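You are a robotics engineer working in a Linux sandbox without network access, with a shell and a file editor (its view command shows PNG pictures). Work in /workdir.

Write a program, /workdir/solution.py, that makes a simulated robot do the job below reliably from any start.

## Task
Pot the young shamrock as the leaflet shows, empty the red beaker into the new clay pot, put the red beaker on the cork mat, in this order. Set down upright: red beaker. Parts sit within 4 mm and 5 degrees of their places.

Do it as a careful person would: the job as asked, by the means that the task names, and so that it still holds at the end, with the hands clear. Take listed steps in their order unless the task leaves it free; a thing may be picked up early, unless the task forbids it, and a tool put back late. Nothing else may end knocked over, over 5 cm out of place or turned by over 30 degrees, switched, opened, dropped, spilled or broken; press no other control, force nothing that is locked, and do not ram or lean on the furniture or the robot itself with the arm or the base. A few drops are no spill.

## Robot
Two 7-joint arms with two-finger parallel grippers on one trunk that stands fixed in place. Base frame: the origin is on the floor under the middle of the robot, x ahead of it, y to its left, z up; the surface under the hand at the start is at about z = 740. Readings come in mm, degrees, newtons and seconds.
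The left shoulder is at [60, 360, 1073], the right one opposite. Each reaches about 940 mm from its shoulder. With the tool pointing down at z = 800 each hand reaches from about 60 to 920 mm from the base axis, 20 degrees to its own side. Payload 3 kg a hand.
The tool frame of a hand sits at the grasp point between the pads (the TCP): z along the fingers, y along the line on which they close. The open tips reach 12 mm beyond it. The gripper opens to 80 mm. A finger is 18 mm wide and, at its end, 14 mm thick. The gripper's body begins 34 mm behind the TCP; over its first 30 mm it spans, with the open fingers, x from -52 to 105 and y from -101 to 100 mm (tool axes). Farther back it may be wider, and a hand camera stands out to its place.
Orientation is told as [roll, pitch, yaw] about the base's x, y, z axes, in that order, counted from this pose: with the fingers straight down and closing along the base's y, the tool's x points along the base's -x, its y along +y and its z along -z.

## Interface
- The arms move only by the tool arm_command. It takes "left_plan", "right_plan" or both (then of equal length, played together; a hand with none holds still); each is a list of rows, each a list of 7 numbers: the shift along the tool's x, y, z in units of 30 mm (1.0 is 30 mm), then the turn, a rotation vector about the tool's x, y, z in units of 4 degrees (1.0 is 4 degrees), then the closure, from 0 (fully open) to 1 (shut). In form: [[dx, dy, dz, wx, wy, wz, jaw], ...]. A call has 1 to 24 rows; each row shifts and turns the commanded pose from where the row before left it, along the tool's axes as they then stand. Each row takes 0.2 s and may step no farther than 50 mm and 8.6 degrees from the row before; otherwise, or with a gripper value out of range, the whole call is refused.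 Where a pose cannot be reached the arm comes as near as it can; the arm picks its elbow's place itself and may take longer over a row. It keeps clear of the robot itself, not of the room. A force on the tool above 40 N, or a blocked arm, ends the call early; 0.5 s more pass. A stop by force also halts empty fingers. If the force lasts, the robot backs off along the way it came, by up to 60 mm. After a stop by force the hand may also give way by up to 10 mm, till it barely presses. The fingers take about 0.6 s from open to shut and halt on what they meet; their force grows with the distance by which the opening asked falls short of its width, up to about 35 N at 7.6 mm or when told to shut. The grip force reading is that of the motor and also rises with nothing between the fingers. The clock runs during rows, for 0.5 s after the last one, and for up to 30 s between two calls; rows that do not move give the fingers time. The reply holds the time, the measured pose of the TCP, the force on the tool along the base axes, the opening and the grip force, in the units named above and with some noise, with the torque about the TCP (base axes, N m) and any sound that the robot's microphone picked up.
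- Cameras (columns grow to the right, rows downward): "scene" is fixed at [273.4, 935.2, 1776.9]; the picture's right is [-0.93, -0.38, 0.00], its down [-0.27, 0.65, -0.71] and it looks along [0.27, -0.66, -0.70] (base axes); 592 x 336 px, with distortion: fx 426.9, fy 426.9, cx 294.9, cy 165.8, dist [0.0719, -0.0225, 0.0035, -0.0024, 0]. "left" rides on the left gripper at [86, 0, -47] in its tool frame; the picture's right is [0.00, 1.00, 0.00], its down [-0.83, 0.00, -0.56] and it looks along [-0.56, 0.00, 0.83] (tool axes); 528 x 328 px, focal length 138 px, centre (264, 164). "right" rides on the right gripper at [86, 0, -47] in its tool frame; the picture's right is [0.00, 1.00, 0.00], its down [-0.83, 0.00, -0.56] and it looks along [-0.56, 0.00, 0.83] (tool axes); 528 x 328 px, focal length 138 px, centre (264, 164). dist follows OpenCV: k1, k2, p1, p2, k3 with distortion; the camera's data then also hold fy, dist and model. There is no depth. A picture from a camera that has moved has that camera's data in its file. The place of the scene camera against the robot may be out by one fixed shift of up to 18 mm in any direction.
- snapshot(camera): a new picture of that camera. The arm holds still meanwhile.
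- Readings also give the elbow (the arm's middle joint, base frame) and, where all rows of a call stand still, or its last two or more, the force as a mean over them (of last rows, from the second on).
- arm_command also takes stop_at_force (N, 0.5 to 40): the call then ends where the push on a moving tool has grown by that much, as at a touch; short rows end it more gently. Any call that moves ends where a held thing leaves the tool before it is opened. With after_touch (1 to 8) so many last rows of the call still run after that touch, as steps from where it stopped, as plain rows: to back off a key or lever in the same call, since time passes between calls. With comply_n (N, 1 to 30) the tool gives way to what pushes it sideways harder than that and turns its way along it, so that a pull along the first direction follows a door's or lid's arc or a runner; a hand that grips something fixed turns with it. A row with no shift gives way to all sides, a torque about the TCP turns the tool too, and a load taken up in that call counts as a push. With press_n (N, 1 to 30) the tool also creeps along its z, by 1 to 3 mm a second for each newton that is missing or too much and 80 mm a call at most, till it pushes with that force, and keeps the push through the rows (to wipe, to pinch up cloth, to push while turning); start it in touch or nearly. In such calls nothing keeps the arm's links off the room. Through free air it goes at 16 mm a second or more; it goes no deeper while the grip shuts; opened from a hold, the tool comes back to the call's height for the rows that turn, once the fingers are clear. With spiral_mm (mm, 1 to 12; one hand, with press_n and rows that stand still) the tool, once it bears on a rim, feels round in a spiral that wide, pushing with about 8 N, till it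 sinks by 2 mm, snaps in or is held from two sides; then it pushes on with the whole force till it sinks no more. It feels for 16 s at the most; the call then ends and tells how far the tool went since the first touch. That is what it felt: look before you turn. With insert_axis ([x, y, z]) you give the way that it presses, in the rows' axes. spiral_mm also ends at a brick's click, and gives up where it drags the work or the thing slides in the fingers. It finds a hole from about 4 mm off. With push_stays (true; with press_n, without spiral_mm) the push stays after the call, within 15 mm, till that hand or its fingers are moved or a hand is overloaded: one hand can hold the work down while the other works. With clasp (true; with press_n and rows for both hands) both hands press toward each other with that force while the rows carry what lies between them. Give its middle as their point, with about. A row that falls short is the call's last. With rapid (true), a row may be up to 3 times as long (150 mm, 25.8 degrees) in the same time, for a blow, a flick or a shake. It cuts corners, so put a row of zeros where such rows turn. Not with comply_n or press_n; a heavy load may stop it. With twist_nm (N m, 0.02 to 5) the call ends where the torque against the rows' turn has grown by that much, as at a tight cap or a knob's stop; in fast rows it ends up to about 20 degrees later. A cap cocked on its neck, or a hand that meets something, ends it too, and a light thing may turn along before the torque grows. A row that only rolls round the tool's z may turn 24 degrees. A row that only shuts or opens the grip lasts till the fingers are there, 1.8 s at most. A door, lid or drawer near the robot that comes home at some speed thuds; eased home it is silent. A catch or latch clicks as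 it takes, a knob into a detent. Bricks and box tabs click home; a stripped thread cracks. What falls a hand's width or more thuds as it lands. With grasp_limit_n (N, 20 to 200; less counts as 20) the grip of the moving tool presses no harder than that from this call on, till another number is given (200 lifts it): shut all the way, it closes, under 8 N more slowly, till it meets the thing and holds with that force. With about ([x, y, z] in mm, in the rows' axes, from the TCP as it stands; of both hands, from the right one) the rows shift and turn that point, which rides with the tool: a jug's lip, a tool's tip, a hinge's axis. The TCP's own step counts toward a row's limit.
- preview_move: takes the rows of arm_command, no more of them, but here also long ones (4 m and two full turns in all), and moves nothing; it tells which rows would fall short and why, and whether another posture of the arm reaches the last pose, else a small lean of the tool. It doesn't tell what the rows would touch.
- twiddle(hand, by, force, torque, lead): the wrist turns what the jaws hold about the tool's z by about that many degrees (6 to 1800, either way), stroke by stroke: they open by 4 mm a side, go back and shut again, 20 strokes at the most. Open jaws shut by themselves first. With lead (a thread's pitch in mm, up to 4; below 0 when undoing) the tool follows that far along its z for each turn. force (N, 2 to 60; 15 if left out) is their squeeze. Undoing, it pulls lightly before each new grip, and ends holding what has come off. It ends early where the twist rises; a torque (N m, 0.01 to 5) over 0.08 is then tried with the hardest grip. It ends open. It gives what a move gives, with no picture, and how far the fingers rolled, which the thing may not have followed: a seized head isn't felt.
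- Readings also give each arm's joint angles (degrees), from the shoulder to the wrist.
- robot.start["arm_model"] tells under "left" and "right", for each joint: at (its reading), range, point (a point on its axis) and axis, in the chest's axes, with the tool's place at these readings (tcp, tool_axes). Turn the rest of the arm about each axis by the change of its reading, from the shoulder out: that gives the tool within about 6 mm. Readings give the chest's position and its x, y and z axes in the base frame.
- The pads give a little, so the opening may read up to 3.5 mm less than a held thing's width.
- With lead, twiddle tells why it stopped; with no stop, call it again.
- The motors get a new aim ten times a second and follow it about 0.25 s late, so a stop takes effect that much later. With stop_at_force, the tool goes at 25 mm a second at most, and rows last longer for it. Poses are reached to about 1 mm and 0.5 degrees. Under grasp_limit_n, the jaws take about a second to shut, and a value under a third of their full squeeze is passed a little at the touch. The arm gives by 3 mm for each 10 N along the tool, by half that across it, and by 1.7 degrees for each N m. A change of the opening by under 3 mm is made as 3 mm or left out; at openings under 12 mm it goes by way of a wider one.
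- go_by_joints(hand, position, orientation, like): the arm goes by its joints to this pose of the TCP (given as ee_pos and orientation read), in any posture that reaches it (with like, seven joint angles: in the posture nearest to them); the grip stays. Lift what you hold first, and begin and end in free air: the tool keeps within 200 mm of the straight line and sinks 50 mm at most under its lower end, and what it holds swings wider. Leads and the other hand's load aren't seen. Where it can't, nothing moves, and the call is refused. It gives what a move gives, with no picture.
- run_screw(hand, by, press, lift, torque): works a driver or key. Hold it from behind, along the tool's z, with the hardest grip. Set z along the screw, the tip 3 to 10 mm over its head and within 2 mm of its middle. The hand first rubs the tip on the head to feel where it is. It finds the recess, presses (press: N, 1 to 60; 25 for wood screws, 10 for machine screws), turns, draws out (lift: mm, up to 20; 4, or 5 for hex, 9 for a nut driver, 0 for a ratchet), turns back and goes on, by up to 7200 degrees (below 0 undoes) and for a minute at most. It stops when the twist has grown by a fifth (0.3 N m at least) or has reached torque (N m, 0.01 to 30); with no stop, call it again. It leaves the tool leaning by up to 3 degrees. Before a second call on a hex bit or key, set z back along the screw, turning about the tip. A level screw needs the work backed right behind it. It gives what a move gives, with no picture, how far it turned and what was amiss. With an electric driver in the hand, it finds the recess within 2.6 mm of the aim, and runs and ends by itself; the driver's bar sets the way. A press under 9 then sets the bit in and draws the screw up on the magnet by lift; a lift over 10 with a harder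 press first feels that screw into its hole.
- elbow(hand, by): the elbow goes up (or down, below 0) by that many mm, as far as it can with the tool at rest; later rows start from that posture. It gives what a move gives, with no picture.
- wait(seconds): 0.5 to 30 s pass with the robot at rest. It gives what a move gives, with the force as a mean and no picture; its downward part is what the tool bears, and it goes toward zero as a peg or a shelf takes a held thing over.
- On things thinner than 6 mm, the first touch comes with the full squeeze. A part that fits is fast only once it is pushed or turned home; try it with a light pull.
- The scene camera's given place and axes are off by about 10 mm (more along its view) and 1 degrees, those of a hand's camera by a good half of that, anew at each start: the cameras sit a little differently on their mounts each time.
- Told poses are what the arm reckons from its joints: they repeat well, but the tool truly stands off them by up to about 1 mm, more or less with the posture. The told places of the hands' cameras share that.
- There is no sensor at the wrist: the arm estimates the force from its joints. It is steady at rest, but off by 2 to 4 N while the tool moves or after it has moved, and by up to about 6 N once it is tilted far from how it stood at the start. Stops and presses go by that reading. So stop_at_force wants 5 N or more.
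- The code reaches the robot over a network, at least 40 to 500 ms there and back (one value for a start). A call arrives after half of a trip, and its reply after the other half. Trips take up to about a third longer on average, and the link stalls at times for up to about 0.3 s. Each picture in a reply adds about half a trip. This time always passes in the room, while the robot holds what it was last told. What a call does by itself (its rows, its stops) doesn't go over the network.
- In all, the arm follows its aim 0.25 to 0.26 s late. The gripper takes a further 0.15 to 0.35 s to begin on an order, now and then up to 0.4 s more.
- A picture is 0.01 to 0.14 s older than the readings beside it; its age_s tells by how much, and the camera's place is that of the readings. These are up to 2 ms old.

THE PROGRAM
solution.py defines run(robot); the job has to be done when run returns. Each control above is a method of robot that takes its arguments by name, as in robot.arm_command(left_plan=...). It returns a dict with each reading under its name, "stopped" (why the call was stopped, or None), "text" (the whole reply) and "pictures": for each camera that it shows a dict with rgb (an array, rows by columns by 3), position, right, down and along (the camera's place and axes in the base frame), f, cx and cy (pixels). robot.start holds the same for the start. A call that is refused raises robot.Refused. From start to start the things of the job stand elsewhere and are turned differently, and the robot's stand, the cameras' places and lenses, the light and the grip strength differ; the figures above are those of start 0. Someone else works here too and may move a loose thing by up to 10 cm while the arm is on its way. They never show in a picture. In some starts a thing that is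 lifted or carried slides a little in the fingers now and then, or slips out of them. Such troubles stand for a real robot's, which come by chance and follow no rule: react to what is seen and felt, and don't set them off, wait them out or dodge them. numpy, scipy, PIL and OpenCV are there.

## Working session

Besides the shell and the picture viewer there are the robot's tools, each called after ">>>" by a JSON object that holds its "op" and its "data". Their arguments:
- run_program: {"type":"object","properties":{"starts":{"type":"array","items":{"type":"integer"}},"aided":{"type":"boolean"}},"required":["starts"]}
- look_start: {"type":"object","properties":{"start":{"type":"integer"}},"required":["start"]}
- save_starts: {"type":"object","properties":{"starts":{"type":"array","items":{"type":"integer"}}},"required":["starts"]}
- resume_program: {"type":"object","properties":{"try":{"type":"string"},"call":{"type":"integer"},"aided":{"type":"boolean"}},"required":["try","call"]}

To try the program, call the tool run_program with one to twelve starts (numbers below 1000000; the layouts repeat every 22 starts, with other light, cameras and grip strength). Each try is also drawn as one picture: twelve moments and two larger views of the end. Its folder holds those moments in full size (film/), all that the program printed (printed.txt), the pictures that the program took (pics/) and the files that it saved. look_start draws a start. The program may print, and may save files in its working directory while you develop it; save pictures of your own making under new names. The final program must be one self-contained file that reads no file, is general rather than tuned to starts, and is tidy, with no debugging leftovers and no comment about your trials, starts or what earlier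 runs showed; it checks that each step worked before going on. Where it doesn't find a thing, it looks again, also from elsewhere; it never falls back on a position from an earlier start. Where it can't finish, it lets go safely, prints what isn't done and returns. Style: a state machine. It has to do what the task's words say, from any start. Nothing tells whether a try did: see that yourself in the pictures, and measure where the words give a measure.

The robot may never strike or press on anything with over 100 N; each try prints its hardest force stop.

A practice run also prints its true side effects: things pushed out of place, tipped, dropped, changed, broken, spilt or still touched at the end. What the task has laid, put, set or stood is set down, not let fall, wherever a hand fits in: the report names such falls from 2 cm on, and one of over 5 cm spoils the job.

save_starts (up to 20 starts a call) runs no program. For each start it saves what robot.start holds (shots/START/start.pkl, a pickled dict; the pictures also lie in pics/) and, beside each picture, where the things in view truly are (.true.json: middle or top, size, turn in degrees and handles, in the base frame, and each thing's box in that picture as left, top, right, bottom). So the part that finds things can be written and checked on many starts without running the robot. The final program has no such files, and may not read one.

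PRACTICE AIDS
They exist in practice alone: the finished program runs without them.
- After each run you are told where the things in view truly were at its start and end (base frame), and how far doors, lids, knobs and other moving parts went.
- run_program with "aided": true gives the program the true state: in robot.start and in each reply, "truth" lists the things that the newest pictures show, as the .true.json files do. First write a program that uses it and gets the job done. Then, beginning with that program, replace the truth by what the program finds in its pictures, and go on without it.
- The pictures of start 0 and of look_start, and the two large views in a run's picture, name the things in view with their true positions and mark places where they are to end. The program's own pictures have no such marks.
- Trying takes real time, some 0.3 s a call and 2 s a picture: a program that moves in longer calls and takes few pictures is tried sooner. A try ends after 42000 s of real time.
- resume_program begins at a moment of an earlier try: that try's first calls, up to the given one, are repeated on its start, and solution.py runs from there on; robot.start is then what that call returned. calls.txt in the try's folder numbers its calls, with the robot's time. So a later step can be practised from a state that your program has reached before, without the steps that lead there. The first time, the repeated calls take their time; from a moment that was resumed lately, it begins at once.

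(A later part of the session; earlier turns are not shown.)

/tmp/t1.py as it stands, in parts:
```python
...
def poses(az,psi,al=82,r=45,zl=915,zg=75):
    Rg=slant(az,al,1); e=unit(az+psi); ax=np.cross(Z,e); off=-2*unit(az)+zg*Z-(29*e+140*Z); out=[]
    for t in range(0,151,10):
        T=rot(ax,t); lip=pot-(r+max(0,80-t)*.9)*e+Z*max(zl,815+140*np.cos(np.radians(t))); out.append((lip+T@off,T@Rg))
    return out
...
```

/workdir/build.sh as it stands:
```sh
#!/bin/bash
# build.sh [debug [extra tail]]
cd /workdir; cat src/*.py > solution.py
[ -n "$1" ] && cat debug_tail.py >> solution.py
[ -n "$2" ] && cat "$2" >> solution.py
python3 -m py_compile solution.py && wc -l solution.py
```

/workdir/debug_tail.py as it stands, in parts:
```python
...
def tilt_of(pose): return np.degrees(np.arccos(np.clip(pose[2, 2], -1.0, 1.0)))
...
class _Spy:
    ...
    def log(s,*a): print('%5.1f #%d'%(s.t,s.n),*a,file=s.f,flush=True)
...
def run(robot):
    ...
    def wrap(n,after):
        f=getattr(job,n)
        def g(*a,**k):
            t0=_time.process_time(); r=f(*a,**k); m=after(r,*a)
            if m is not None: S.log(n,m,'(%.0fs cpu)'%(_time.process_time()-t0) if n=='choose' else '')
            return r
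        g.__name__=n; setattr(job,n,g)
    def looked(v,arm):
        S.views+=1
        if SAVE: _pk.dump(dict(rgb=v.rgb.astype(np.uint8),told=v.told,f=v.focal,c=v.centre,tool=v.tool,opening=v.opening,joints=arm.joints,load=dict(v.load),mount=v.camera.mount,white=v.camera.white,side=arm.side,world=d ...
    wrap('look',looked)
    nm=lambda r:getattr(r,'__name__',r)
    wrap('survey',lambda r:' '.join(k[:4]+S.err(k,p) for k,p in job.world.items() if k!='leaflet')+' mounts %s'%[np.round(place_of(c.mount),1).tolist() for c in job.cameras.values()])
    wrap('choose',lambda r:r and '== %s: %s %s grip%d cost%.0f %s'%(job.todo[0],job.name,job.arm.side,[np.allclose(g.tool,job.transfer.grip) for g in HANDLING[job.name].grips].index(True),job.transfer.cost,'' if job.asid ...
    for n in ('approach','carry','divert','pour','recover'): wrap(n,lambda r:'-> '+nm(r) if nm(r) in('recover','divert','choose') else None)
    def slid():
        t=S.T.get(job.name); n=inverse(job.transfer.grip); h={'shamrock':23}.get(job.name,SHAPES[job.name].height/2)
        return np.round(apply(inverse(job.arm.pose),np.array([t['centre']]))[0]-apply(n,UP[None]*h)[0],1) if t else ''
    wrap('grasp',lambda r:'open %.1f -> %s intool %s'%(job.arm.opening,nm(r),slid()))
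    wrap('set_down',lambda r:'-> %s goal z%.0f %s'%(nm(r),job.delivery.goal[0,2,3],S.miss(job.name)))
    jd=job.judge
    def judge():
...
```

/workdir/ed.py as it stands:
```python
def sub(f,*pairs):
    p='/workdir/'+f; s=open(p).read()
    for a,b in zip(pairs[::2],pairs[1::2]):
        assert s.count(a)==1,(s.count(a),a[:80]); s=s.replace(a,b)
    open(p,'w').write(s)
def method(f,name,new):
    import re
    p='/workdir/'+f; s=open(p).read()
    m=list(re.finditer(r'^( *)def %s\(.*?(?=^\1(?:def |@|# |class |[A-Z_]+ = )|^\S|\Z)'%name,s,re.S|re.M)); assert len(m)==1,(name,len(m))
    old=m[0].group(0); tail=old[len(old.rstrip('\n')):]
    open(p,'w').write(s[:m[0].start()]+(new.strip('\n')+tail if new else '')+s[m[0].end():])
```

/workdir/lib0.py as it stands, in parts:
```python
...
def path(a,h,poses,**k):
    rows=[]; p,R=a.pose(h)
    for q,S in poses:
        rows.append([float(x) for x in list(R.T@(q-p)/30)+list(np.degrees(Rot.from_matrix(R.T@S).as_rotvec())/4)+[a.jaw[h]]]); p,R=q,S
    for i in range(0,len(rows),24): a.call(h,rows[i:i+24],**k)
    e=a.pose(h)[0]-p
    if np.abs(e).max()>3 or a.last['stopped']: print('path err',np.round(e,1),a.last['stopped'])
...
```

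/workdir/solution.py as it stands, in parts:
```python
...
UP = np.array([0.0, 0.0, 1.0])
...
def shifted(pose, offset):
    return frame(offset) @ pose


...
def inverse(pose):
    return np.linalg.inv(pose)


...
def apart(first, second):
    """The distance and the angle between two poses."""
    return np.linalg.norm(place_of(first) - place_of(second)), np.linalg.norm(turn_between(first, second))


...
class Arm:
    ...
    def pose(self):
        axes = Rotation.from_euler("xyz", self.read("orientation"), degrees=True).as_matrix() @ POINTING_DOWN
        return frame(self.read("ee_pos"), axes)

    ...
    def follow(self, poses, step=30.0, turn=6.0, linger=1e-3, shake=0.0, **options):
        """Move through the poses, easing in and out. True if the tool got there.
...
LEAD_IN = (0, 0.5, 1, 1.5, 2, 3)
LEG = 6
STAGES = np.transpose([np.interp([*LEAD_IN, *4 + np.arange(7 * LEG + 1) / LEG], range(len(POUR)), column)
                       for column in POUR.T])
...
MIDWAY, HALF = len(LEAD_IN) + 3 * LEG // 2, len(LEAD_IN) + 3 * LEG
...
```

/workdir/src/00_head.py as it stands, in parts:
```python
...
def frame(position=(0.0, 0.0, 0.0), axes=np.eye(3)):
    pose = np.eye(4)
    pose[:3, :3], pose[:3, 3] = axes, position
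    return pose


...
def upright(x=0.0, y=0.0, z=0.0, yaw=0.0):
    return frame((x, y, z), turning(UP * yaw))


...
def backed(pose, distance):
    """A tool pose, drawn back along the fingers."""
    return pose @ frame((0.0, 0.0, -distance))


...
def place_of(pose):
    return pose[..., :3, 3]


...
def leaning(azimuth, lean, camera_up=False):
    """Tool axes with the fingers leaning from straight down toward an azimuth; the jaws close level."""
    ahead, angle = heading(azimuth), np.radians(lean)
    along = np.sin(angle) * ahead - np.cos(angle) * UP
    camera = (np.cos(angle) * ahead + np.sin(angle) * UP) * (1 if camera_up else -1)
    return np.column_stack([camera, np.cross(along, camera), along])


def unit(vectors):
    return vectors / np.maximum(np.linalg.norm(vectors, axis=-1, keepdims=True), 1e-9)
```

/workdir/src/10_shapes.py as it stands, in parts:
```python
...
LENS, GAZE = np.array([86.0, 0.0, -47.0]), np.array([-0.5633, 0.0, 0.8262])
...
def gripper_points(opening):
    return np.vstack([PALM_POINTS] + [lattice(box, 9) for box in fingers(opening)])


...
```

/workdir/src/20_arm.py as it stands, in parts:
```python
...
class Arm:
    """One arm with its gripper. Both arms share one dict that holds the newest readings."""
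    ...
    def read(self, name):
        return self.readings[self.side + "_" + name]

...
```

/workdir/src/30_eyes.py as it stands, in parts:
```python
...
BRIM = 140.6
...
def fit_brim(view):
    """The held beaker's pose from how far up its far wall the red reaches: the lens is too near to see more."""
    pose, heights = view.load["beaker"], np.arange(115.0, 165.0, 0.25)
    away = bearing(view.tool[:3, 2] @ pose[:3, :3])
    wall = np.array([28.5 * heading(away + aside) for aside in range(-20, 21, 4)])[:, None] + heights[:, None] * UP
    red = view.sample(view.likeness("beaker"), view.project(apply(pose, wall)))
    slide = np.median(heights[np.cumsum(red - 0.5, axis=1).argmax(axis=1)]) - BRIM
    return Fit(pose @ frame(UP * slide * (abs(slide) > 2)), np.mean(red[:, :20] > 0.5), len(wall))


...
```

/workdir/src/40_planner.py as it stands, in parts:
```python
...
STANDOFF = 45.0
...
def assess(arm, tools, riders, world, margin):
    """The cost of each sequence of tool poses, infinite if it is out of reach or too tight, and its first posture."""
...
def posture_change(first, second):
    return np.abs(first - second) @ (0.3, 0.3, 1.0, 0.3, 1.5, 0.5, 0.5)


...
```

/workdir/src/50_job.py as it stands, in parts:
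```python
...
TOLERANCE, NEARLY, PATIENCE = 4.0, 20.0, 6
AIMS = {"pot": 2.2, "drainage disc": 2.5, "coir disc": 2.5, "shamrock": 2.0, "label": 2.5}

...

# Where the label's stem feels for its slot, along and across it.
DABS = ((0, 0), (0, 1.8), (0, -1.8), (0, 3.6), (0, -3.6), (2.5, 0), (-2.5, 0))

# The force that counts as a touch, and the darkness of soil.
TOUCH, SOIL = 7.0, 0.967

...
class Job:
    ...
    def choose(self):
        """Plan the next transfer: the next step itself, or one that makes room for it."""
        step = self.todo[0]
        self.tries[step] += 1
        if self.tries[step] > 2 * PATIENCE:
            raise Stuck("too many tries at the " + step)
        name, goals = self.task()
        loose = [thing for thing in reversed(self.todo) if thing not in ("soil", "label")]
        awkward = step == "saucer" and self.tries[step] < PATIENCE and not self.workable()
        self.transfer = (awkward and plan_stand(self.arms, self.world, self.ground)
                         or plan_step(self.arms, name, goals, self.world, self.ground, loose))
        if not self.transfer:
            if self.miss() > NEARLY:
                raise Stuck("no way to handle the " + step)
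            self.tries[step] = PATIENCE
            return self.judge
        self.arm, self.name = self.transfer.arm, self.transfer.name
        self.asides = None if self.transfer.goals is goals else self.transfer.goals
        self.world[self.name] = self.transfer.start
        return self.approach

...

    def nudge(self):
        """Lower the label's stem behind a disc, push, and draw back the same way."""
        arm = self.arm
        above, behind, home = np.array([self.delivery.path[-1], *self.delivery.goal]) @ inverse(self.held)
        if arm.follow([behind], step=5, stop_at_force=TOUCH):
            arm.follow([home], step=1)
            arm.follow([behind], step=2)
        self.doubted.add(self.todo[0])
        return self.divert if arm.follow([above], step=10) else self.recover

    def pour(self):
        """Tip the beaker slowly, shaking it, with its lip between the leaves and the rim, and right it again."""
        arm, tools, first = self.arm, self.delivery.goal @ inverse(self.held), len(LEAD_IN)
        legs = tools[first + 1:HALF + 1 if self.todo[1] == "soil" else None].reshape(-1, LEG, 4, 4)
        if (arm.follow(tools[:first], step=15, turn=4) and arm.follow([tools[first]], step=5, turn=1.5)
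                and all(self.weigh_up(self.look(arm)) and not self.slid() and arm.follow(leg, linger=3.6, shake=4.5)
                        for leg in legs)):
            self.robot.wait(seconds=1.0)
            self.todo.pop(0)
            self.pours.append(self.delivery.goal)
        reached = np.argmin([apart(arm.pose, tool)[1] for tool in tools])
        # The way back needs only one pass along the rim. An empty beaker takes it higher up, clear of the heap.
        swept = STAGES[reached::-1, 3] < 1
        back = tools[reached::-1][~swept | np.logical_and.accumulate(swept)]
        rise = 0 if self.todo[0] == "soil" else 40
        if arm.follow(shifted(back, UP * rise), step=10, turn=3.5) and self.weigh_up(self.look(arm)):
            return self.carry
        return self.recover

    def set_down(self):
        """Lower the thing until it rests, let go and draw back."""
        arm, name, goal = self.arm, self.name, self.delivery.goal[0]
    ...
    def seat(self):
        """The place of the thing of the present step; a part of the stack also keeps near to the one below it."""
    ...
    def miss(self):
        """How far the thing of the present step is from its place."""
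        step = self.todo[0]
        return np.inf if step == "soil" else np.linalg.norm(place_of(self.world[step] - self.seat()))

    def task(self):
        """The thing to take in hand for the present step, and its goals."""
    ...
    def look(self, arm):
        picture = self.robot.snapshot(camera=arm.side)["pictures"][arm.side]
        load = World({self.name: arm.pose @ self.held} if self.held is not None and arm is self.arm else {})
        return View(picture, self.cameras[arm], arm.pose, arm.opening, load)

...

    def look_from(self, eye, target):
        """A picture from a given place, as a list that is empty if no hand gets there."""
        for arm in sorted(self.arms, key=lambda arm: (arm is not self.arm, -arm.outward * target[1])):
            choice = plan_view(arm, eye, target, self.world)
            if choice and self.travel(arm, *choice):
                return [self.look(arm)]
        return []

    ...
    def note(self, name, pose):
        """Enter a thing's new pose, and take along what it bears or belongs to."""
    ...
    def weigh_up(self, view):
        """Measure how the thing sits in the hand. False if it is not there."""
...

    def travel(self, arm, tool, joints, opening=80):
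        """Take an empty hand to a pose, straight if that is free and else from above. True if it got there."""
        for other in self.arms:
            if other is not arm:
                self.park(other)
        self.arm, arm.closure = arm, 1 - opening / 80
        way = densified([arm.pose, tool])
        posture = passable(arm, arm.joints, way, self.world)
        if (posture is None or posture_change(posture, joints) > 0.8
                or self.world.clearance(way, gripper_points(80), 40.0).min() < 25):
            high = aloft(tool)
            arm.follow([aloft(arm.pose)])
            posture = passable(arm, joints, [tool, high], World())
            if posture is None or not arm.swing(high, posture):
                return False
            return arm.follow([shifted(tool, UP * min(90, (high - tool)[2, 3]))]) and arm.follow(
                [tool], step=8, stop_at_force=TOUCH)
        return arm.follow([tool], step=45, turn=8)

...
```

```bash
cd /workdir; cp -r src tmp/bak113; cat > /tmp/e.py <<'EOF'
import sys; sys.path.insert(0,'/workdir')
from ed import *
sub('src/30_eyes.py','range(-20, 21, 4)])[:, None] + heights[:, None] * UP','range(-50, 51, 5)])[:, None] + heights[:, None] * UP',
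'''    slide = np.median(heights[np.cumsum(red - 0.5, axis=1).argmax(axis=1)]) - BRIM
''','''    # Glare and soil only ever make the wall seem lower, and a tipped beaker only slides toward its mouth.
    height = np.percentile(heights[np.cumsum(red - 0.5, axis=1).argmax(axis=1)], 75)
    slide = np.clip(height - BRIM, -9.0 * (pose[2, 2] > 0.5), 9.0)
''')
method('src/50_job.py','pour','''    def pour(self):
        """Tip the beaker slowly, shaking it, with its lip between the leaves and the rim, and right it again."""
        def move(poses, **options):
            return self.arm.follow(poses @ inverse(self.held), **options)

        goal, first = self.delivery.goal, len(LEAD_IN)
        legs = goal[first + 1:HALF + 1 if self.todo[1] == "soil" else None].reshape(-1, LEG, 4, 4)
        poured = (move(goal[:first], step=15, turn=4) and move(goal[first:first + 1], step=5, turn=1.5)
                  and all(self.weigh_up(self.look(self.arm)) and move(leg, linger=3.6, shake=4.5) for leg in legs))
        if poured:
            self.robot.wait(seconds=1.0)
            self.todo.pop(0)
            self.pours.append(goal)
        reached = np.argmin([apart(self.arm.pose @ self.held, pose)[1] for pose in goal])
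        # The way back needs only one pass along the rim. An empty beaker takes it higher up, clear of the heap.
        swept = STAGES[reached::-1, 3] < 1
        back = shifted(goal[reached::-1][~swept | np.logical_and.accumulate(swept)], UP * 40 * ("soil" not in self.todo))
        if move(back, step=10, turn=3.5) and self.weigh_up(self.look(self.arm)) and poured:
            return self.carry
        return self.recover
''')
EOF
python3 /tmp/e.py; cat ed.py; ./build.sh; awk 'length>120' solution.py
```

```text
def sub(f,*pairs):
    p='/workdir/'+f; s=open(p).read()
    for a,b in zip(pairs[::2],pairs[1::2]):
        assert s.count(a)==1,(s.count(a),a[:80]); s=s.replace(a,b)
    open(p,'w').write(s)
def method(f,name,new):
    import re
    p='/workdir/'+f; s=open(p).read()
    m=list(re.finditer(r'^( *)def %s\(.*?(?=^\1(?:def |@|# |class |[A-Z_]+ = )|^\S|\Z)'%name,s,re.S|re.M)); assert len(m)==1,(name,len(m))
    old=m[0].group(0); tail=old[len(old.rstrip('\n')):]
    open(p,'w').write(s[:m[0].start()]+(new.strip('\n')+tail if new else '')+s[m[0].end():])
1720 solution.py
        back = shifted(goal[reached::-1][~swept | np.logical_and.accumulate(swept)], UP * 40 * ("soil" not in self.todo))
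```

```bash
cd /workdir; python3 - <<'EOF'
import sys; sys.path.insert(0,'/workdir')
from ed import *
sub('src/50_job.py','''        back = shifted(goal[reached::-1][~swept | np.logical_and.accumulate(swept)], UP * 40 * ("soil" not in self.todo))
        if move(back, step=10, turn=3.5) and''','''        back = goal[reached::-1][~swept | np.logical_and.accumulate(swept)]
        rise = 0 if self.todo[0] == "soil" else 40
        if move(shifted(back, UP * rise), step=10, turn=3.5) and''')
EOF
./build.sh; head -40 runs/113_start324/log.txt | cut -c1-200; tail -3 runs/113_start324/log.txt | cut -c1-300; grep -h "SEEN saucer" runs/1[01]*/log.txt | cut -c1-120
```

```text
1721 solution.py
 50.5 #26 examine v11 shamrock True 0.98 e(0.4,-0.2,0.0 y-1) 
 50.5 #26 survey sauce(0.5,-0.6,0.1) pote(0.5,0.2,-0.3) beake(1.4,0.2,-0.1) stane(0.5,0.4,0.1 y-0) mate(1.2,-0.9,-0.5 y-0) shame(0.4,-0.2,0.0 y-1) bloce(0.8,-0.1,0.5) labee(0.8,-0.1,-0.3 y0) coire(0.7
 50.5 #26 choose == saucer: saucer right grip1 cost6  (3s cpu)
 56.9 #28 confirm v12 saucer True s0.99/215 e(0.3,-0.3,0.1) 
 58.8 #30 confirm v13 saucer True s0.97/223 e(0.4,-0.5,0.1) 
 60.7 #32 confirm v14 saucer True s0.86/210 e(0.4,-0.6,0.1) 
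 64.7 #36 weigh_up v15 True o7.2 priore(-0.3,-1.0,2.4 t0/3) s0.90/189 e(-0.7,-0.4,-0.2 t3/3) 
 64.7 #36 grasp open 7.2 -> carry intool [-0.7  1.4  1.9] 
 69.5 #38 weigh_up v16 True o7.2 priore(0.2,0.5,0.1) s0.89/189 e(-0.1,0.2,0.2) 
 69.5 #38 confirm v16 stand True s0.96/158 e(2.8,-0.4,0.1 y-1) 
 76.2 #42 REL sauc g1 o7.2 t0 -0.3 0.7 -0.1 > -0.3 0.7 -11.1
 76.2 #42 set_down -> check goal z762 TRUEMISS (-0.9,2.0) z743 tilt4 
 79.9 #44 confirm v17 stand True s1.00/240 e(1.1,0.0,0.1 y-0) 
 79.9 #44 examine v17 saucer True s1.00/220 e(2.4,-0.8,-4.9 t0/4) 
 79.9 #44 SEEN saucer 3.4 seen (-0.4,3.4) TRUEMISS (-0.9,2.0) z743 tilt4 yaw -96
 79.9 #44 choose == pot: pot left grip0 cost4  (0s cpu)
 89.2 #48 confirm v18 pot True s0.99/233 e(0.8,0.4,-0.3) 
 91.1 #50 confirm v19 pot True s0.97/236 e(0.2,0.0,-0.3) 
 93.0 #52 confirm v20 pot True s0.87/242 e(0.2,0.1,-0.3) 
 97.2 #56 weigh_up v21 True o5.7 priore(2.2,-0.2,0.3 t0/1) s0.93/216 e(0.9,-1.0,0.4 t1/1) 
 97.2 #56 grasp open 5.7 -> carry intool [-1.1 -1.5  1. ] 
100.5 #58 weigh_up v22 True o5.7 priore(0.2,-1.4,0.2 t1/1) s0.87/215 e(-0.3,-1.0,-0.0 t1/1) 
100.5 #58 confirm v22 stand True s0.96/160 e(-0.5,-2.0,0.1 y-0) 
100.5 #58 confirm v22 saucer True s0.83/113 e(-0.6,-0.8,-4.9 t0/4) 
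101.9 #60 weigh_up v23 True o5.7 priore(-0.5,-1.1,0.1 t0/1) s0.96/215 e(-0.6,-0.8,0.4 t0/1) 
101.9 #60 confirm v23 stand True s0.91/162 e(-0.2,-2.0,0.1 y-0) 
101.9 #60 confirm v23 saucer True s0.78/116 e(-0.6,-1.0,-4.9 t0/4) 
106.6 #62    STOP arm_command stopped in row 12 (left hand): the force on the tool changed by as much as was asked; the 
108.0 #63 set_down -> carry goal z752 TRUEMISS (0.1,2.1) z774 tilt1 
109.5 #65 weigh_up v24 True o5.7 priore(-0.1,-1.4,0.4 t0/1) s0.99/218 e(0.3,-0.8,0.5 t1/1) 
109.5 #65 confirm v24 stand True s0.96/159 e(0.5,-2.2,0.1 y-0) 
109.5 #65 confirm v24 saucer True s0.79/117 e(-0.1,-1.1,-4.9 t0/4) 
113.8 #67    STOP arm_command stopped in row 10 (left hand): the force on the tool changed by as much as was asked; the 
116.0 #68 set_down -> carry goal z752 TRUEMISS (1.1,2.2) z773 tilt1 
117.2 #70 weigh_up v25 True o5.7 priore(0.1,-0.5,1.0 t0/1) s0.96/222 e(0.3,0.2,0.7 t1/1) 
117.2 #70 confirm v25 stand True s0.96/161 e(0.1,-2.3,0.1 y-0) 
117.2 #70 confirm v25 saucer True s0.80/120 e(-0.5,-1.0,-4.9 t0/4) 
121.3 #72    STOP arm_command stopped in row 10 (left hand): the force on the tool changed by as much as was asked; the 
122.8 #73 set_down -> carry goal z752 TRUEMISS (2.3,0.3) z771 tilt3 
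124.1 #75 weigh_up v26 True o5.7 priore(-0.8,-0.3,2.3 t0/3) s0.96/225 e(-0.5,0.1,-0.0 t3/3) 
1084.3 #621 examine v187 beaker True s0.86/88 e(1.3,-0.4,-1.1) 
1084.3 #621 SEEN beaker 0.9  TRUEMISS (-0.4,1.4) z746 tilt0 yaw -96
1108.1 #634 END todo [] [] sauc (-0.9,2.0) z746 tilt0 pot (-0.8,1.0) z752 tilt0 drai (-2.5,-2.2) z759 tilt0 coir (1.2,1.2) z771 tilt0 sham (-0.8,1.0) z784 tilt0 labe (-1.8,-0.2) z747 tilt0 beak (-0.4,1.4) z746 tilt0
104.8 #53 SEEN saucer 0.9 seen (-0.9,0.1) TRUEMISS (-1.7,0.6) z746 tilt0 yaw -63
162.4 #73 SEEN saucer 1.8 seen (0.4,1.7) TRUEMISS (0.4,1.5) z746 tilt0 yaw -102
110.4 #53 SEEN saucer 0.5 seen (0.5,0.0) TRUEMISS (0.5,-1.0) z746 tilt0 yaw -92
 96.5 #46 SEEN saucer 1.0 seen (1.0,-0.1) TRUEMISS (0.4,0.0) z746 tilt0 yaw -2
108.5 #54 SEEN saucer 0.9 seen (0.9,0.2) TRUEMISS (0.2,-0.2) z746 tilt0 yaw -161
116.3 #65 SEEN saucer 2.0 seen (-1.9,-0.7) TRUEMISS (-2.3,-0.4) z746 tilt0 yaw -80
137.0 #66 SEEN saucer 1.8 seen (-1.8,0.5) TRUEMISS (-2.3,0.4) z746 tilt0 yaw 57
 96.1 #54 SEEN saucer 0.8 seen (0.4,-0.7) TRUEMISS (0.4,-0.9) z746 tilt0 yaw -81
168.6 #75 SEEN saucer 1.3 seen (-0.6,1.2) TRUEMISS (-0.9,1.2) z746 tilt0 yaw -103
 98.6 #46 SEEN saucer 0.5 seen (0.4,-0.1) TRUEMISS (0.4,0.0) z746 tilt0 yaw -2
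115.1 #59 SEEN saucer 0.9 seen (-0.1,-0.9) TRUEMISS (0.6,-1.0) z746 tilt0 yaw -84
152.7 #72 SEEN saucer 0.5 seen (0.5,0.1) TRUEMISS (0.8,0.1) z746 tilt0 yaw -109
 79.9 #44 SEEN saucer 3.4 seen (-0.4,3.4) TRUEMISS (-0.9,2.0) z743 tilt4 yaw -96
104.3 #50 SEEN saucer 0.7 seen (-0.7,0.0) TRUEMISS (-1.3,-0.0) z746 tilt0 yaw -91
104.8 #55 SEEN saucer 1.3 seen (-0.9,-1.0) TRUEMISS (-0.2,-1.1) z746 tilt0 yaw -133
 99.1 #47 SEEN saucer 1.0 seen (0.9,-0.4) TRUEMISS (0.4,0.0) z746 tilt0 yaw -2
193.2 #77 SEEN saucer 1.3 seen (-0.4,1.2) TRUEMISS (-0.5,1.7) z746 tilt0 yaw 131
 98.4 #50 SEEN saucer 1.0 seen (0.5,-0.8) TRUEMISS (1.3,-1.0) z746 tilt0 yaw -89
```

```bash
cd /workdir; for f in runs/{08[5-9],09,1}*/log.txt; do grep -A1 "REL sauc" $f | tr '\n' ' ' | sed -E 's/ +/ /g; s/#[0-9]+//g' | cut -c1-150; grep -q "REL sauc" $f && echo " ${f:5:12}"; done | grep -v '^$' | paste - - | sed -E 's/set_down -> check//; s/TRUEMISS//; s/REL sauc//' | awk '{$1="";print}' | cut -c1-140; sed -n 40,75p runs/113_start324/log.txt | cut -c1-150
```

```text
 g1 o6.5 t0 -0.1 0.7 -0.1 > -0.1 0.7 -14.1 107.1 goal z760 (0.2,-0.2) z746 tilt0 085_start10/
 g1 o5.3 t0 0.2 -0.9 -1.1 > 0.2 -0.9 -13.1 85.3 goal z760 (0.8,0.1) z746 tilt0 085_start11/
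 g1 o5.1 t0 -0.9 -0.3 -1.1 > -0.7 -1.3 -11.1 115.2 goal z758 (-1.1,2.1) z746 tilt0 085_start6/l
 g1 o5.7 t0 -0.6 -1.1 -0.1 > 0.0 -3.2 -13.1 91.4 goal z760 (2.6,-1.2) z746 tilt0 085_start7/l
 g1 o5.3 t0 -0.7 0.7 0.9 > 0.1 0.1 -15.1 83.3 goal z762 (0.5,-1.0) z746 tilt0 085_start8/l
 g1 o6.5 t0 1.2 -0.6 -0.1 > 0.9 -1.6 -16.1 95.4 goal z762 (-0.5,-1.0) z746 tilt0 085_start9/l
 g1 o5.3 t0 0.6 0.8 1.9 > 0.6 0.8 -13.1 153.7 goal z760 (0.2,-0.2) z746 tilt0 087_start10/
 g1 o6.6 t1 0.1 -0.9 -0.1 > 0.1 -0.9 -15.1 151.9 goal z762 (-1.0,0.2) z746 tilt0 087_start12/
 g1 o6.8 t0 -0.0 -0.9 0.9 > -0.0 -0.9 -13.1 96.2 goal z760 (0.7,1.1) z746 tilt0 087_start13/
 g1 o6.8 t0 1.2 0.2 -1.1 > 1.0 -1.2 -15.1 104.1 goal z762 (1.7,-0.1) z746 tilt0 087_start14/
 g1 o6.5 t0 -0.7 1.0 -1.1 > -0.0 0.2 -16.1 98.8 goal z762 (1.8,-0.5) z746 tilt0 087_start15/
 g1 o5.0 t0 -0.1 0.2 -0.1 > -0.1 0.2 -13.1 83.3 goal z760 (0.5,-1.0) z746 tilt0 087_start8/l
 g1 o5.5 t0 -1.0 -2.0 -0.1 > -0.2 -2.6 -15.1 80.8 goal z762 (0.2,1.1) z746 tilt0 095_start220
 g1 o6.5 t1 -0.1 0.6 0.9 > -0.1 0.6 -13.1 95.6 goal z760 (-1.0,0.0) z746 tilt0 095_start221
 g0 o7.0 t1 -0.1 -0.6 -1.1 > -0.1 -0.6 -13.1 86.6 goal z760 (-0.7,-1.0) z746 tilt0 095_start223
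 g1 o6.6 t0 -0.8 0.2 0.9 > -0.3 -2.0 -14.1 84.4 goal z760 (0.3,0.1) z746 tilt0 095_start236
 g1 o7.0 t1 -0.5 1.1 -1.1 > 0.3 0.6 -13.1 88.0 goal z760 (-0.5,-1.0) z746 tilt0 095_start239
 g1 o6.1 t0 1.3 -0.1 -1.1 > 0.4 -0.6 -13.1 125.3 goal z760 (0.3,-1.0) z746 tilt0 095_start241
 g1 o5.4 t0 0.2 -0.7 -0.1 > 1.0 -1.3 -13.1 73.9 goal z760 (0.8,-0.8) z746 tilt0 106_start0/l
 g1 o4.7 t1 -0.1 -1.6 -0.1 > -0.1 -1.6 -14.1 90.2 goal z760 (0.8,-1.0) z746 tilt0 106_start2/l
 g0 o4.8 t2 -0.4 0.9 -1.1 > 0.4 2.9 -13.1 113.2 goal z760 (1.5,-1.5) z746 tilt0 106_start6/l
 g1 o6.5 t0 -0.8 -0.3 -0.1 > 0.2 -0.5 -13.1 177.6 goal z760 (-1.1,-0.7) z746 tilt0 106_start7/l
 g1 o5.7 t1 -1.3 -0.6 -0.1 > -0.2 -2.6 -13.1 102.1 goal z760 (0.8,1.2) z746 tilt0 108_start308
 g1 o6.3 t0 0.2 -0.2 -1.1 > 0.2 -0.2 -13.1 123.8 goal z760 (1.0,0.2) z746 tilt0 108_start309
 g1 o5.9 t0 -1.8 -0.3 -0.1 > -0.8 -0.4 -13.1 91.1 goal z760 (1.0,0.0) z746 tilt0 108_start310
 g0 o6.5 t0 -0.8 -0.5 -0.1 > -0.8 -0.5 -13.1 90.2 goal z760 (-0.7,0.0) z746 tilt0 108_start311
 g1 o6.3 t0 -0.3 -0.5 -0.1 > -0.3 -0.5 -13.1 117.3 goal z760 (-0.2,-1.0) z746 tilt0 108_start314
 g1 o7.1 t0 0.9 -0.1 -0.1 > 1.7 -1.3 -15.1 160.2 goal z762 (0.5,-2.0) z746 tilt0 108_start315
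 g1 o5.8 t0 -0.3 -0.3 -0.1 > -0.3 -0.3 -13.1 101.7 goal z760 (-1.7,0.6) z746 tilt0 109_start312
 g0 o5.8 t1 -1.9 1.4 -1.1 > -0.9 1.5 -15.1 149.6 goal z762 (0.4,1.5) z746 tilt0 109_start313
 g1 o6.8 t0 -1.0 -1.3 -2.1 > -0.1 -1.8 -16.1 107.5 goal z762 (0.5,-1.0) z746 tilt0 109_start316
 g1 o6.2 t0 -1.0 -0.2 -1.1 > -1.0 -0.2 -13.1 93.5 goal z760 (0.4,0.0) z746 tilt0 109_start317
 g1 o6.5 t0 0.4 -0.6 -1.1 > 0.4 -0.6 -13.1 105.0 goal z760 (0.2,-0.2) z746 tilt0 109_start318
 g1 o5.3 t0 -0.2 1.6 -0.1 > -0.9 1.0 -13.1 112.8 goal z760 (-2.3,-0.4) z746 tilt0 109_start319
 g1 o6.5 t1 0.0 -1.1 -0.1 > -0.0 -2.5 -15.1 134.7 goal z762 (-2.3,0.4) z746 tilt0 109_start320
 g1 o5.7 t0 0.8 0.5 -0.1 > 1.4 -0.3 -13.1 93.1 goal z760 (0.4,-0.9) z746 tilt0 109_start321
 g0 o4.7 t0 -0.7 1.5 -2.1 > -0.7 1.5 -15.1 155.9 goal z762 (-0.9,1.2) z746 tilt0 112_start313
 g1 o6.6 t0 0.5 -0.7 -1.1 > -0.5 -0.4 -15.1 95.5 goal z762 (0.4,0.0) z746 tilt0 112_start317
 g1 o6.1 t0 0.7 0.2 0.9 > 1.5 -0.5 -12.1 104.4 goal z758 (0.6,-1.0) z746 tilt0 112_start322
 g1 o6.4 t1 0.6 -1.0 -0.1 > 1.3 -1.8 -13.1 149.4 goal z760 (0.8,0.1) z746 tilt0 112_start323
 g1 o7.2 t0 -0.3 0.7 -0.1 > -0.3 0.7 -11.1 76.2 goal z762 (-0.9,2.0) z743 tilt4 113_start324
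 g1 o5.3 t0 1.8 0.0 -0.1 > 1.0 -0.7 -13.1 93.1 goal z760 (-1.3,-0.0) z746 tilt0 113_start325
 g0 o5.2 t1 -0.4 2.1 -0.1 > -0.4 2.1 -15.1 101.8 goal z762 (-0.2,-1.1) z746 tilt0 113_start326
 g1 o6.8 t1 0.1 0.4 0.9 > -0.5 -0.5 -14.1 95.6 goal z760 (0.4,0.0) z746 tilt0 113_start327
 g0 o6.5 t0 -1.0 0.7 -0.1 > -0.4 -0.1 -13.1 189.6 goal z760 (-0.5,1.7) z746 tilt0 113_start328
 g1 o6.5 t1 0.1 0.8 -0.1 > 0.9 0.1 -13.1 95.3 goal z760 (1.3,-1.0) z746 tilt0 113_start329
124.1 #75 weigh_up v26 True o5.7 priore(-0.8,-0.3,2.3 t0/3) s0.96/225 e(-0.5,0.1,-0.0 t3/3) 
124.1 #75 confirm v26 stand True s0.98/165 e(0.1,-2.4,0.1 y-0) 
124.1 #75 confirm v26 saucer True s0.82/121 e(-0.5,-1.0,-4.9 t0/4) 
126.1 #77 weigh_up v27 True o5.7 priore(-0.3,0.2,0.5 t0/1) s0.94/225 e(-0.3,0.1,0.4 t0/1) 
126.1 #77 confirm v27 stand True s0.96/169 e(-0.1,-2.0,0.1 y-0) 
126.1 #77 confirm v27 saucer True s0.83/123 e(-0.7,-1.0,-4.9 t0/4) 
135.6 #81 REL pot g0 o6.0 t3 0.9 5.2 5.8 > 0.2 3.3 4.8
135.6 #81 set_down -> check goal z752 TRUEMISS (2.0,3.3) z751 tilt4 
138.8 #83 confirm v28 stand True s0.94/155 e(0.3,-0.3,0.1 y-0) 
138.8 #83 examine v28 pot True s1.00/240 e(-0.7,-0.6,-4.8 t0/4) 
138.8 #83 SEEN pot 3.5 seen (2.3,2.3) TRUEMISS (2.0,3.3) z751 tilt4 yaw -96
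138.8 #83 choose == pot: pot right grip1 cost2  (0s cpu)
149.2 #87 confirm v29 pot False s0.49/244 e(-2.0,-0.7,-4.8 t0/4) 
149.2 #87 approach -> recover 
157.1 #92 find v31 pot True 0.65 s0.68/314 e(-1.1,-0.2,-4.8 t0/4) 
157.1 #92 seek v31 pot True e(-1.1,-0.2,-4.8 t0/4) 
157.1 #92 SEEN pot 3.0 seen (1.9,1.9) TRUEMISS (2.0,3.3) z751 tilt4 yaw -96
157.1 #92 choose == pot: pot right grip1 cost2  (0s cpu)
160.2 #94 confirm v32 pot False s0.46/243 e(-2.1,-0.7,-4.8 t0/4) 
160.2 #94 approach -> recover 
167.5 #99 find v34 pot True 0.65 s0.67/314 e(-1.3,-0.3,-4.8 t0/4) 
167.5 #99 seek v34 pot True e(-1.3,-0.3,-4.8 t0/4) 
167.5 #99 SEEN pot 3.0 seen (2.1,1.7) TRUEMISS (2.0,3.3) z751 tilt4 yaw -96
167.5 #99 choose == pot: pot right grip1 cost2  (0s cpu)
170.4 #101 confirm v35 pot True s0.46/243 e(-1.9,-0.2,-4.8 t0/4) 
172.3 #103 confirm v36 pot True s0.44/245 e(-2.1,-0.8,-4.8 t0/4) 
174.3 #105 confirm v37 pot True s0.33/250 e(-1.6,0.0,-4.8 t0/4) 
178.9 #109 weigh_up v38 True o7.2 priore(-0.5,-0.6,-1.1 t1/2) s0.93/228 e(0.1,-0.3,-0.1 t1/2) 
178.9 #109 grasp open 7.2 -> carry intool [-1.4  0.6  0.5] 
180.4 #111 weigh_up v39 True o7.2 priore(0.1,-0.9,1.7 t0/1) s0.95/227 e(-0.2,-0.8,1.5 t0/1) 
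180.4 #111 confirm v39 stand True s1.00/182 e(-0.4,-0.3,0.1 y-0) 
180.4 #111 confirm v39 saucer True s0.87/124 e(-0.8,-0.7,-4.9 t0/4) 
184.7 #113    STOP arm_command stopped in row 11 (right hand): the force on the tool changed by as much as was asked; the
186.2 #114 set_down -> carry goal z752 TRUEMISS (0.3,0.1) z775 tilt1 
187.5 #116 weigh_up v40 True o7.2 priore(0.6,-0.7,-0.3 t1/0) s0.96/226 e(0.7,-0.4,-0.3 t1/0) 
187.5 #116 confirm v40 stand True s0.99/181 e(0.2,0.2,0.1 y-1) 
```

```bash
cd /workdir; cat > /tmp/e.py <<'EOF'
import sys; sys.path.insert(0,'/workdir')
from ed import *
method('src/40_planner.py','plan_view','''def plan_pose(arm, tools, opening, world):
    """The easiest of some poses for an empty hand, and its posture; None if none will do."""
    costs, joints = assess(arm, tools[:, None], gripper_points(opening), world, 12.0)
    best = np.argmin(costs + posture_change(joints, arm.joints))
    return (tools[best], joints[best]) if np.isfinite(costs[best]) else None
''')
method('src/50_job.py','look_from','''    def look_from(self, eye, target):
        """A picture from a given place, as a list that is empty if no hand gets there."""
        tools = [frame(eye - axes @ LENS, axes) for axes in STANCES if (axes @ GAZE) @ unit(target - eye) > 0.925]
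        return [self.look(self.arm)] if self.go_to(np.array(tools)) else []
''')
sub('src/50_job.py','''    def travel(self, arm, tool, joints, opening=80):''','''    def go_to(self, tools, opening=80):
        """Take either empty hand to one of some poses. True if one got there."""
        for arm in sorted(self.arms, key=lambda arm: (arm is not self.arm, -arm.outward * tools[0, 1, 3])):
            choice = plan_pose(arm, tools, opening, self.world)
            if choice and self.travel(arm, *choice, opening):
                return True
        return False

    def travel(self, arm, tool, joints, opening=80):''',
'''# Where the label's stem feels''','''# The tool's axes that an empty hand may choose from.
STANCES = [leaning(azimuth, lean) for azimuth in range(0, 360, 20) for lean in (-28, -14, 0, 14)]

# Where the label's stem feels''',
'AIMS = {"pot": 2.2,','AIMS = {"saucer": 2.0, "pot": 2.2,',
'''        name, goals = self.task()
        loose''','''        if step == "saucer" and self.miss() < NEARLY:
            return self.press
        name, goals = self.task()
        loose''',
'''    def nudge(self):''','''    def press(self):
        """Push the saucer home with the fingertips. One that has lodged aslant looks shifted toward its high side."""
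        way = place_of(self.seat() - self.world["saucer"]) * (1, 1, 0)
        above = place_of(self.world["saucer"]) - 34 * unit(way) + UP * 22
        if self.go_to(np.array([backed(frame(above, axes), 12) for axes in STANCES]), opening=4):
            arm = self.arm
            arm.follow([shifted(arm.pose, UP * -22)], step=4, stop_at_force=FIRM)
            arm.follow([shifted(arm.pose, way)], linger=8, press_n=FIRM)
            arm.follow([shifted(arm.pose, UP * STANDOFF)], step=10)
        self.name, self.asides = "saucer", None
        return self.check

    def nudge(self):''',
'''# The force that counts as a touch, and the darkness of soil.
TOUCH, SOIL = 7.0, 0.967''','''# The force that counts as a touch, that of a firm push, and the darkness of soil.
TOUCH, FIRM, SOIL = 7.0, 12.0, 0.967''')
EOF
python3 /tmp/e.py; python3 mkresume.py 113_start324 17 saucer > /tmp/t.py; cat >> /tmp/t.py <<'EOF'
def HOOK(job,S):
    job.world['saucer']=shifted(job.world['saucer'],(0,0,0))
    import pickle
    job.note('saucer',upright(*(np.array(S.T['saucer']['centre'][:2])+(2.4,-0.8)),746))
    f=Arm.follow
    def fo(self,poses,**k):
        r=f(self,poses,**k); t=S.T['saucer']; S.log('  F',k,r,np.round(place_of(self.pose),1),self.read('contact_force'),S.miss('saucer'),S.T['stand']['centre'],'lean %.0f'%(180-tilt_of(self.pose))); return r
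    Arm.follow=fo
    ch=job.choose
    def choose():
        if job.todo[0]!='saucer': return None
        return ch()
    job.choose=choose
EOF
./build.sh debug /tmp/t.py; grep -n "^44\|^ *44" runs/113_start324/calls.txt; ls runs/113_start324 | head -3
```

```text
1887 solution.py
44:44 80.0 s snapshot
440:440 710.5 s arm_command
441:441 712.6 s arm_command
442:442 718.1 s arm_command
443:443 718.2 s snapshot
444:444 724.0 s arm_command
445:445 724.2 s snapshot
446:446 725.6 s arm_command
447:447 725.7 s snapshot
448:448 727.5 s arm_command
449:449 727.7 s snapshot
calls.txt
film
film.png
```

```bash
cd /workdir; python3 - <<'EOF'
import sys; sys.path.insert(0,'/workdir')
from ed import *
sub('debug_tail.py',"wrap('choose',lambda r:r and '== %s","wrap('choose',lambda r:'== %s: PRESS'%job.todo[0] if nm(r)=='press' else r and '== %s")
EOF
./build.sh debug /tmp/t.py
```

```text
1887 solution.py
```

>>> {"op": "resume_program", "data": {"try": "113_start324", "call": 44, "aided": true}}

```text
start 324: the program ran to its end; ended at 103 s after 11 calls; force stops 2, the hardest at 45 N; side effects: none; picture: runs/114_start324/film.png
truly, at the start (base frame, mm): wooden pot stand middle [788.0, -122.0, 750.0], turned -96.0 degrees; yellow name label middle [641.0, -301.0, 769.0], turned -118.0 degrees; glazed saucer middle [627.0, 153.0, 753.0], turned 59.0 degrees; new clay pot middle [835.0, 89.0, 783.0], turned -17.0 degrees; drainage disc middle [599.0, 313.0, 746.0], turned -96.0 degrees; coir disc middle [852.0, 261.0, 747.0], turned -57.0 degrees; young shamrock middle [611.0, -178.0, 763.0], turned -173.0 degrees; red beaker middle [862.0, -295.0, 810.0], turned -178.0 degrees; cork mat top [736.0, -460.0, 745.0], turned -151.0 degrees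; second young leaf tuft middle [615.0, -205.0, 834.0], turned to 0.0 degrees (shut -45.0, open 60.0); first young leaf tuft middle [584.0, -189.0, 830.0], turned to 0.0 degrees (shut -45.0, open 60.0); third young leaf tuft middle [637.0, -182.0, 838.0], turned to 0.0 degrees (shut -45.0, open 60.0); fifth young leaf tuft middle [593.0, -157.0, 834.0], turned to 0.0 degrees (shut -45.0, open 60.0); fourth young leaf tuft middle [625.0, -155.0, 836.0], turned to 0.0 degrees (shut -45.0, open 60.0)
truly, at the end (base frame, mm): wooden pot stand middle [788.0, -122.0, 750.0], turned -96.0 degrees; yellow name label middle [641.0, -301.0, 769.0], turned -118.0 degrees; glazed saucer middle [806.0, -123.0, 759.0], turned 38.0 degrees; new clay pot middle [835.0, 89.0, 783.0], turned -17.0 degrees; drainage disc middle [599.0, 313.0, 746.0], turned -96.0 degrees; coir disc middle [852.0, 261.0, 747.0], turned -57.0 degrees; young shamrock middle [611.0, -178.0, 763.0], turned -173.0 degrees; red beaker middle [862.0, -295.0, 810.0], turned -178.0 degrees; cork mat top [736.0, -460.0, 745.0], turned -151.0 degrees; second young leaf tuft middle [615.0, -205.0, 834.0], turned to 0.0 degrees (shut -45.0, open 60.0); first young leaf tuft middle [584.0, -189.0, 830.0], turned to 0.0 degrees (shut -45.0, open 60.0)
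truly, parts that move: second young leaf tuft turns from -45 (shut) to 60 (open) degrees: 0 at the start, 0 to 0 on the way, 0 at the end; first young leaf tuft turns from -45 (shut) to 60 (open) degrees: 0 at the start, 0 to 0 on the way, 0 at the end; third young leaf tuft turns from -45 (shut) to 60 (open) degrees: 0 at the start, 0 to 0 on the way, 0 at the end; fifth young leaf tuft turns from -45 (shut) to 60 (open) degrees: 0 at the start, 0 to 0 on the way, 0 at the end; fourth young leaf tuft turns from -45 (shut) to 60 (open) degrees: 0 at the start, 0 to 0 on the way, 0 at the end
pot: not done
drainage disc: not done
coir disc: not done
shamrock: not done
label: not done
soil: not done
beaker: not done
```

```bash
cd /workdir; cut -c1-220 runs/114_start324/log.txt
```

```text
 80.0 #0 survey sauce(2.4,-0.8,-4.9 t0/4) pote(0.5,0.2,-0.3) beake(1.4,0.2,-0.1) stane(2.8,-0.4,0.1 y-1) mate(1.2,-0.9,-0.5 y-0) shame(0.4,-0.2,0.0 y-1) bloce(0.8,-0.1,0.5) labee(0.8,-0.1,-0.3 y0) coire(0.7,-0.2,-1.0) dr
 80.0 #0 choose == saucer: PRESS (0s cpu)
 82.1 #1   F {} True [ 765.5  -88.8 1011.9] [2.8, -1.0, 0.6] TRUEMISS (-0.9,2.0) z743 tilt4 [788.0, -122.0, 750.0] lean 28
 85.8 #3   F {} True [ 837.9 -112.5  868.9] [0.5, -0.8, 2.8] TRUEMISS (-0.9,2.0) z743 tilt4 [788.0, -122.0, 750.0] lean 28
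 90.2 #4   F {'step': 8, 'stop_at_force': 7.0} True [ 835.2 -113.7  778.8] [1.1, 0.2, 1.7] TRUEMISS (-0.9,2.0) z743 tilt4 [788.0, -122.0, 750.0] lean 28
 91.7 #5    STOP arm_command stopped in row 4 (right hand): the force on the tool passed its limit at 40 N (the reading
 91.7 #5   F {'step': 4, 'stop_at_force': 12.0} False [ 835.1 -112.6  773.2] [0.6, -0.5, 0.6] TRUEMISS (-0.9,2.0) z746 tilt0 [788.0, -122.0, 750.0] lean 28
 93.2 #6    STOP arm_command stopped in row 5 (right hand): the force on the tool passed its limit at 45 N (the reading
 93.2 #6   F {'linger': 8, 'press_n': 12.0} False [ 839.4 -113.3  767. ] [0.8, -1.9, 2.1] TRUEMISS (-0.9,2.0) z746 tilt0 [788.0, -122.0, 750.0] lean 28
 95.2 #7   F {'step': 10} True [ 839.8 -113.8  812.3] [1.2, -0.2, -0.1] TRUEMISS (-0.9,2.0) z746 tilt0 [788.0, -122.0, 750.0] lean 28
 97.4 #8   F {'step': 45, 'turn': 8} True [752.9 -77.5 895.7] [2.6, -1.3, 1.2] TRUEMISS (-0.9,2.0) z746 tilt0 [788.0, -122.0, 750.0] lean 14
 97.4 #9 confirm v1 stand True s1.00/250 e(1.0,0.1,0.1 y-0) 
 97.4 #9 examine v1 saucer True s1.00/234 e(0.7,-0.6,0.1) 
 97.4 #9 SEEN saucer 1.9 seen (-0.3,1.9) TRUEMISS (-0.9,2.0) z746 tilt0 yaw -96
 99.7 #10   F {} True [752.6 -77.8 995.8] [0.2, 0.4, 0.5] TRUEMISS (-0.9,2.0) z746 tilt0 [788.0, -122.0, 750.0] lean 14
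102.6 #11 END todo ['pot', 'drainage disc', 'coir disc', 'shamrock', 'label', 'soil', 'soil', 'beaker'] [] sauc (-0.9,2.0) z746 tilt0 pot (-214.8,8.7) z740 tilt0 drai (-412.9,-249.4) z740 tilt0 coir (-387.6,7.6) z740 til
```

```bash
cd /workdir; grep -h "passed its limit" -r runs/114_start324/*.txt | head -3 | cut -c1-400; python3 - <<'EOF'
import sys; sys.path.insert(0,'/workdir')
from ed import *
sub('src/50_job.py','''            arm.follow([shifted(arm.pose, UP * -22)], step=4, stop_at_force=FIRM)
            arm.follow([shifted(arm.pose, way)], linger=8, press_n=FIRM)
''','''            arm.follow([shifted(arm.pose, UP * -22)], step=1.2, stop_at_force=FIRM)
            arm.follow([shifted(arm.pose, UP * -2), shifted(arm.pose, way - UP * 2)], step=0.5)
''')
EOF
./build.sh debug /tmp/t.py
```

```text
 91.7 #5    STOP arm_command stopped in row 4 (right hand): the force on the tool passed its limit at 40 N (the reading
 93.2 #6    STOP arm_command stopped in row 5 (right hand): the force on the tool passed its limit at 45 N (the reading
1887 solution.py
```

>>> {"op": "resume_program", "data": {"try": "113_start324", "call": 44, "aided": true}}

```text
start 324: the program ran to its end; ended at 136 s after 23 calls; force stops 0; side effects: none; picture: runs/115_start324/film.png
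truly, at the start (base frame, mm): wooden pot stand middle [788.0, -122.0, 750.0], turned -96.0 degrees; yellow name label middle [641.0, -301.0, 769.0], turned -118.0 degrees; glazed saucer middle [627.0, 153.0, 753.0], turned 59.0 degrees; new clay pot middle [835.0, 89.0, 783.0], turned -17.0 degrees; drainage disc middle [599.0, 313.0, 746.0], turned -96.0 degrees; coir disc middle [852.0, 261.0, 747.0], turned -57.0 degrees; young shamrock middle [611.0, -178.0, 763.0], turned -173.0 degrees; red beaker middle [862.0, -295.0, 810.0], turned -178.0 degrees; cork mat top [736.0, -460.0, 745.0], turned -151.0 degrees; second young leaf tuft middle [615.0, -205.0, 834.0], turned to 0.0 degrees (shut -45.0, open 60.0); first young leaf tuft middle [584.0, -189.0, 830.0], turned to 0.0 degrees (shut -45.0, open 60.0); third young leaf tuft middle [637.0, -182.0, 838.0], turned to 0.0 degrees (shut -45.0, open 60.0); fifth young leaf tuft middle [593.0, -157.0, 834.0], turned to 0.0 degrees (shut -45.0, open 60.0); fourth young leaf tuft middle [625.0, -155.0, 836.0], turned to 0.0 degrees (shut -45.0, open 60.0)
truly, at the end (base frame, mm): wooden pot stand middle [788.0, -122.0, 750.0], turned -96.0 degrees; yellow name label middle [641.0, -301.0, 769.0], turned -118.0 degrees; glazed saucer middle [806.0, -123.0, 759.0], turned 38.0 degrees; new clay pot middle [835.0, 89.0, 783.0], turned -17.0 degrees; drainage disc middle [599.0, 313.0, 746.0], turned -96.0 degrees; coir disc middle [852.0, 261.0, 747.0], turned -57.0 degrees; young shamrock middle [611.0, -178.0, 763.0], turned -173.0 degrees; red beaker middle [862.0, -295.0, 810.0], turned -178.0 degrees; cork mat top [736.0, -460.0, 745.0], turned -151.0 degrees; second young leaf tuft middle [615.0, -205.0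, 834.0], turned to 0.0 degrees (shut -45.0, open 60.0); first young leaf tuft middle [584.0, -189.0, 830.0], turned to 0.0 degrees (shut -45.0, open 60.0)
truly, parts that move: second young leaf tuft turns from -45 (shut) to 60 (open) degrees: 0 at the start, 0 to 0 on the way, 0 at the end; first young leaf tuft turns from -45 (shut) to 60 (open) degrees: 0 at the start, 0 to 0 on the way, 0 at the end; third young leaf tuft turns from -45 (shut) to 60 (open) degrees: 0 at the start, 0 to 0 on the way, 0 at the end; fifth young leaf tuft turns from -45 (shut) to 60 (open) degrees: 0 at the start, 0 to 0 on the way, 0 at the end; fourth young leaf tuft turns from -45 (shut) to 60 (open) degrees: 0 at the start, 0 to 0 on the way, 0 at the end
pot: not done
drainage disc: not done
coir disc: not done
shamrock: not done
label: not done
soil: not done
beaker: not done
```

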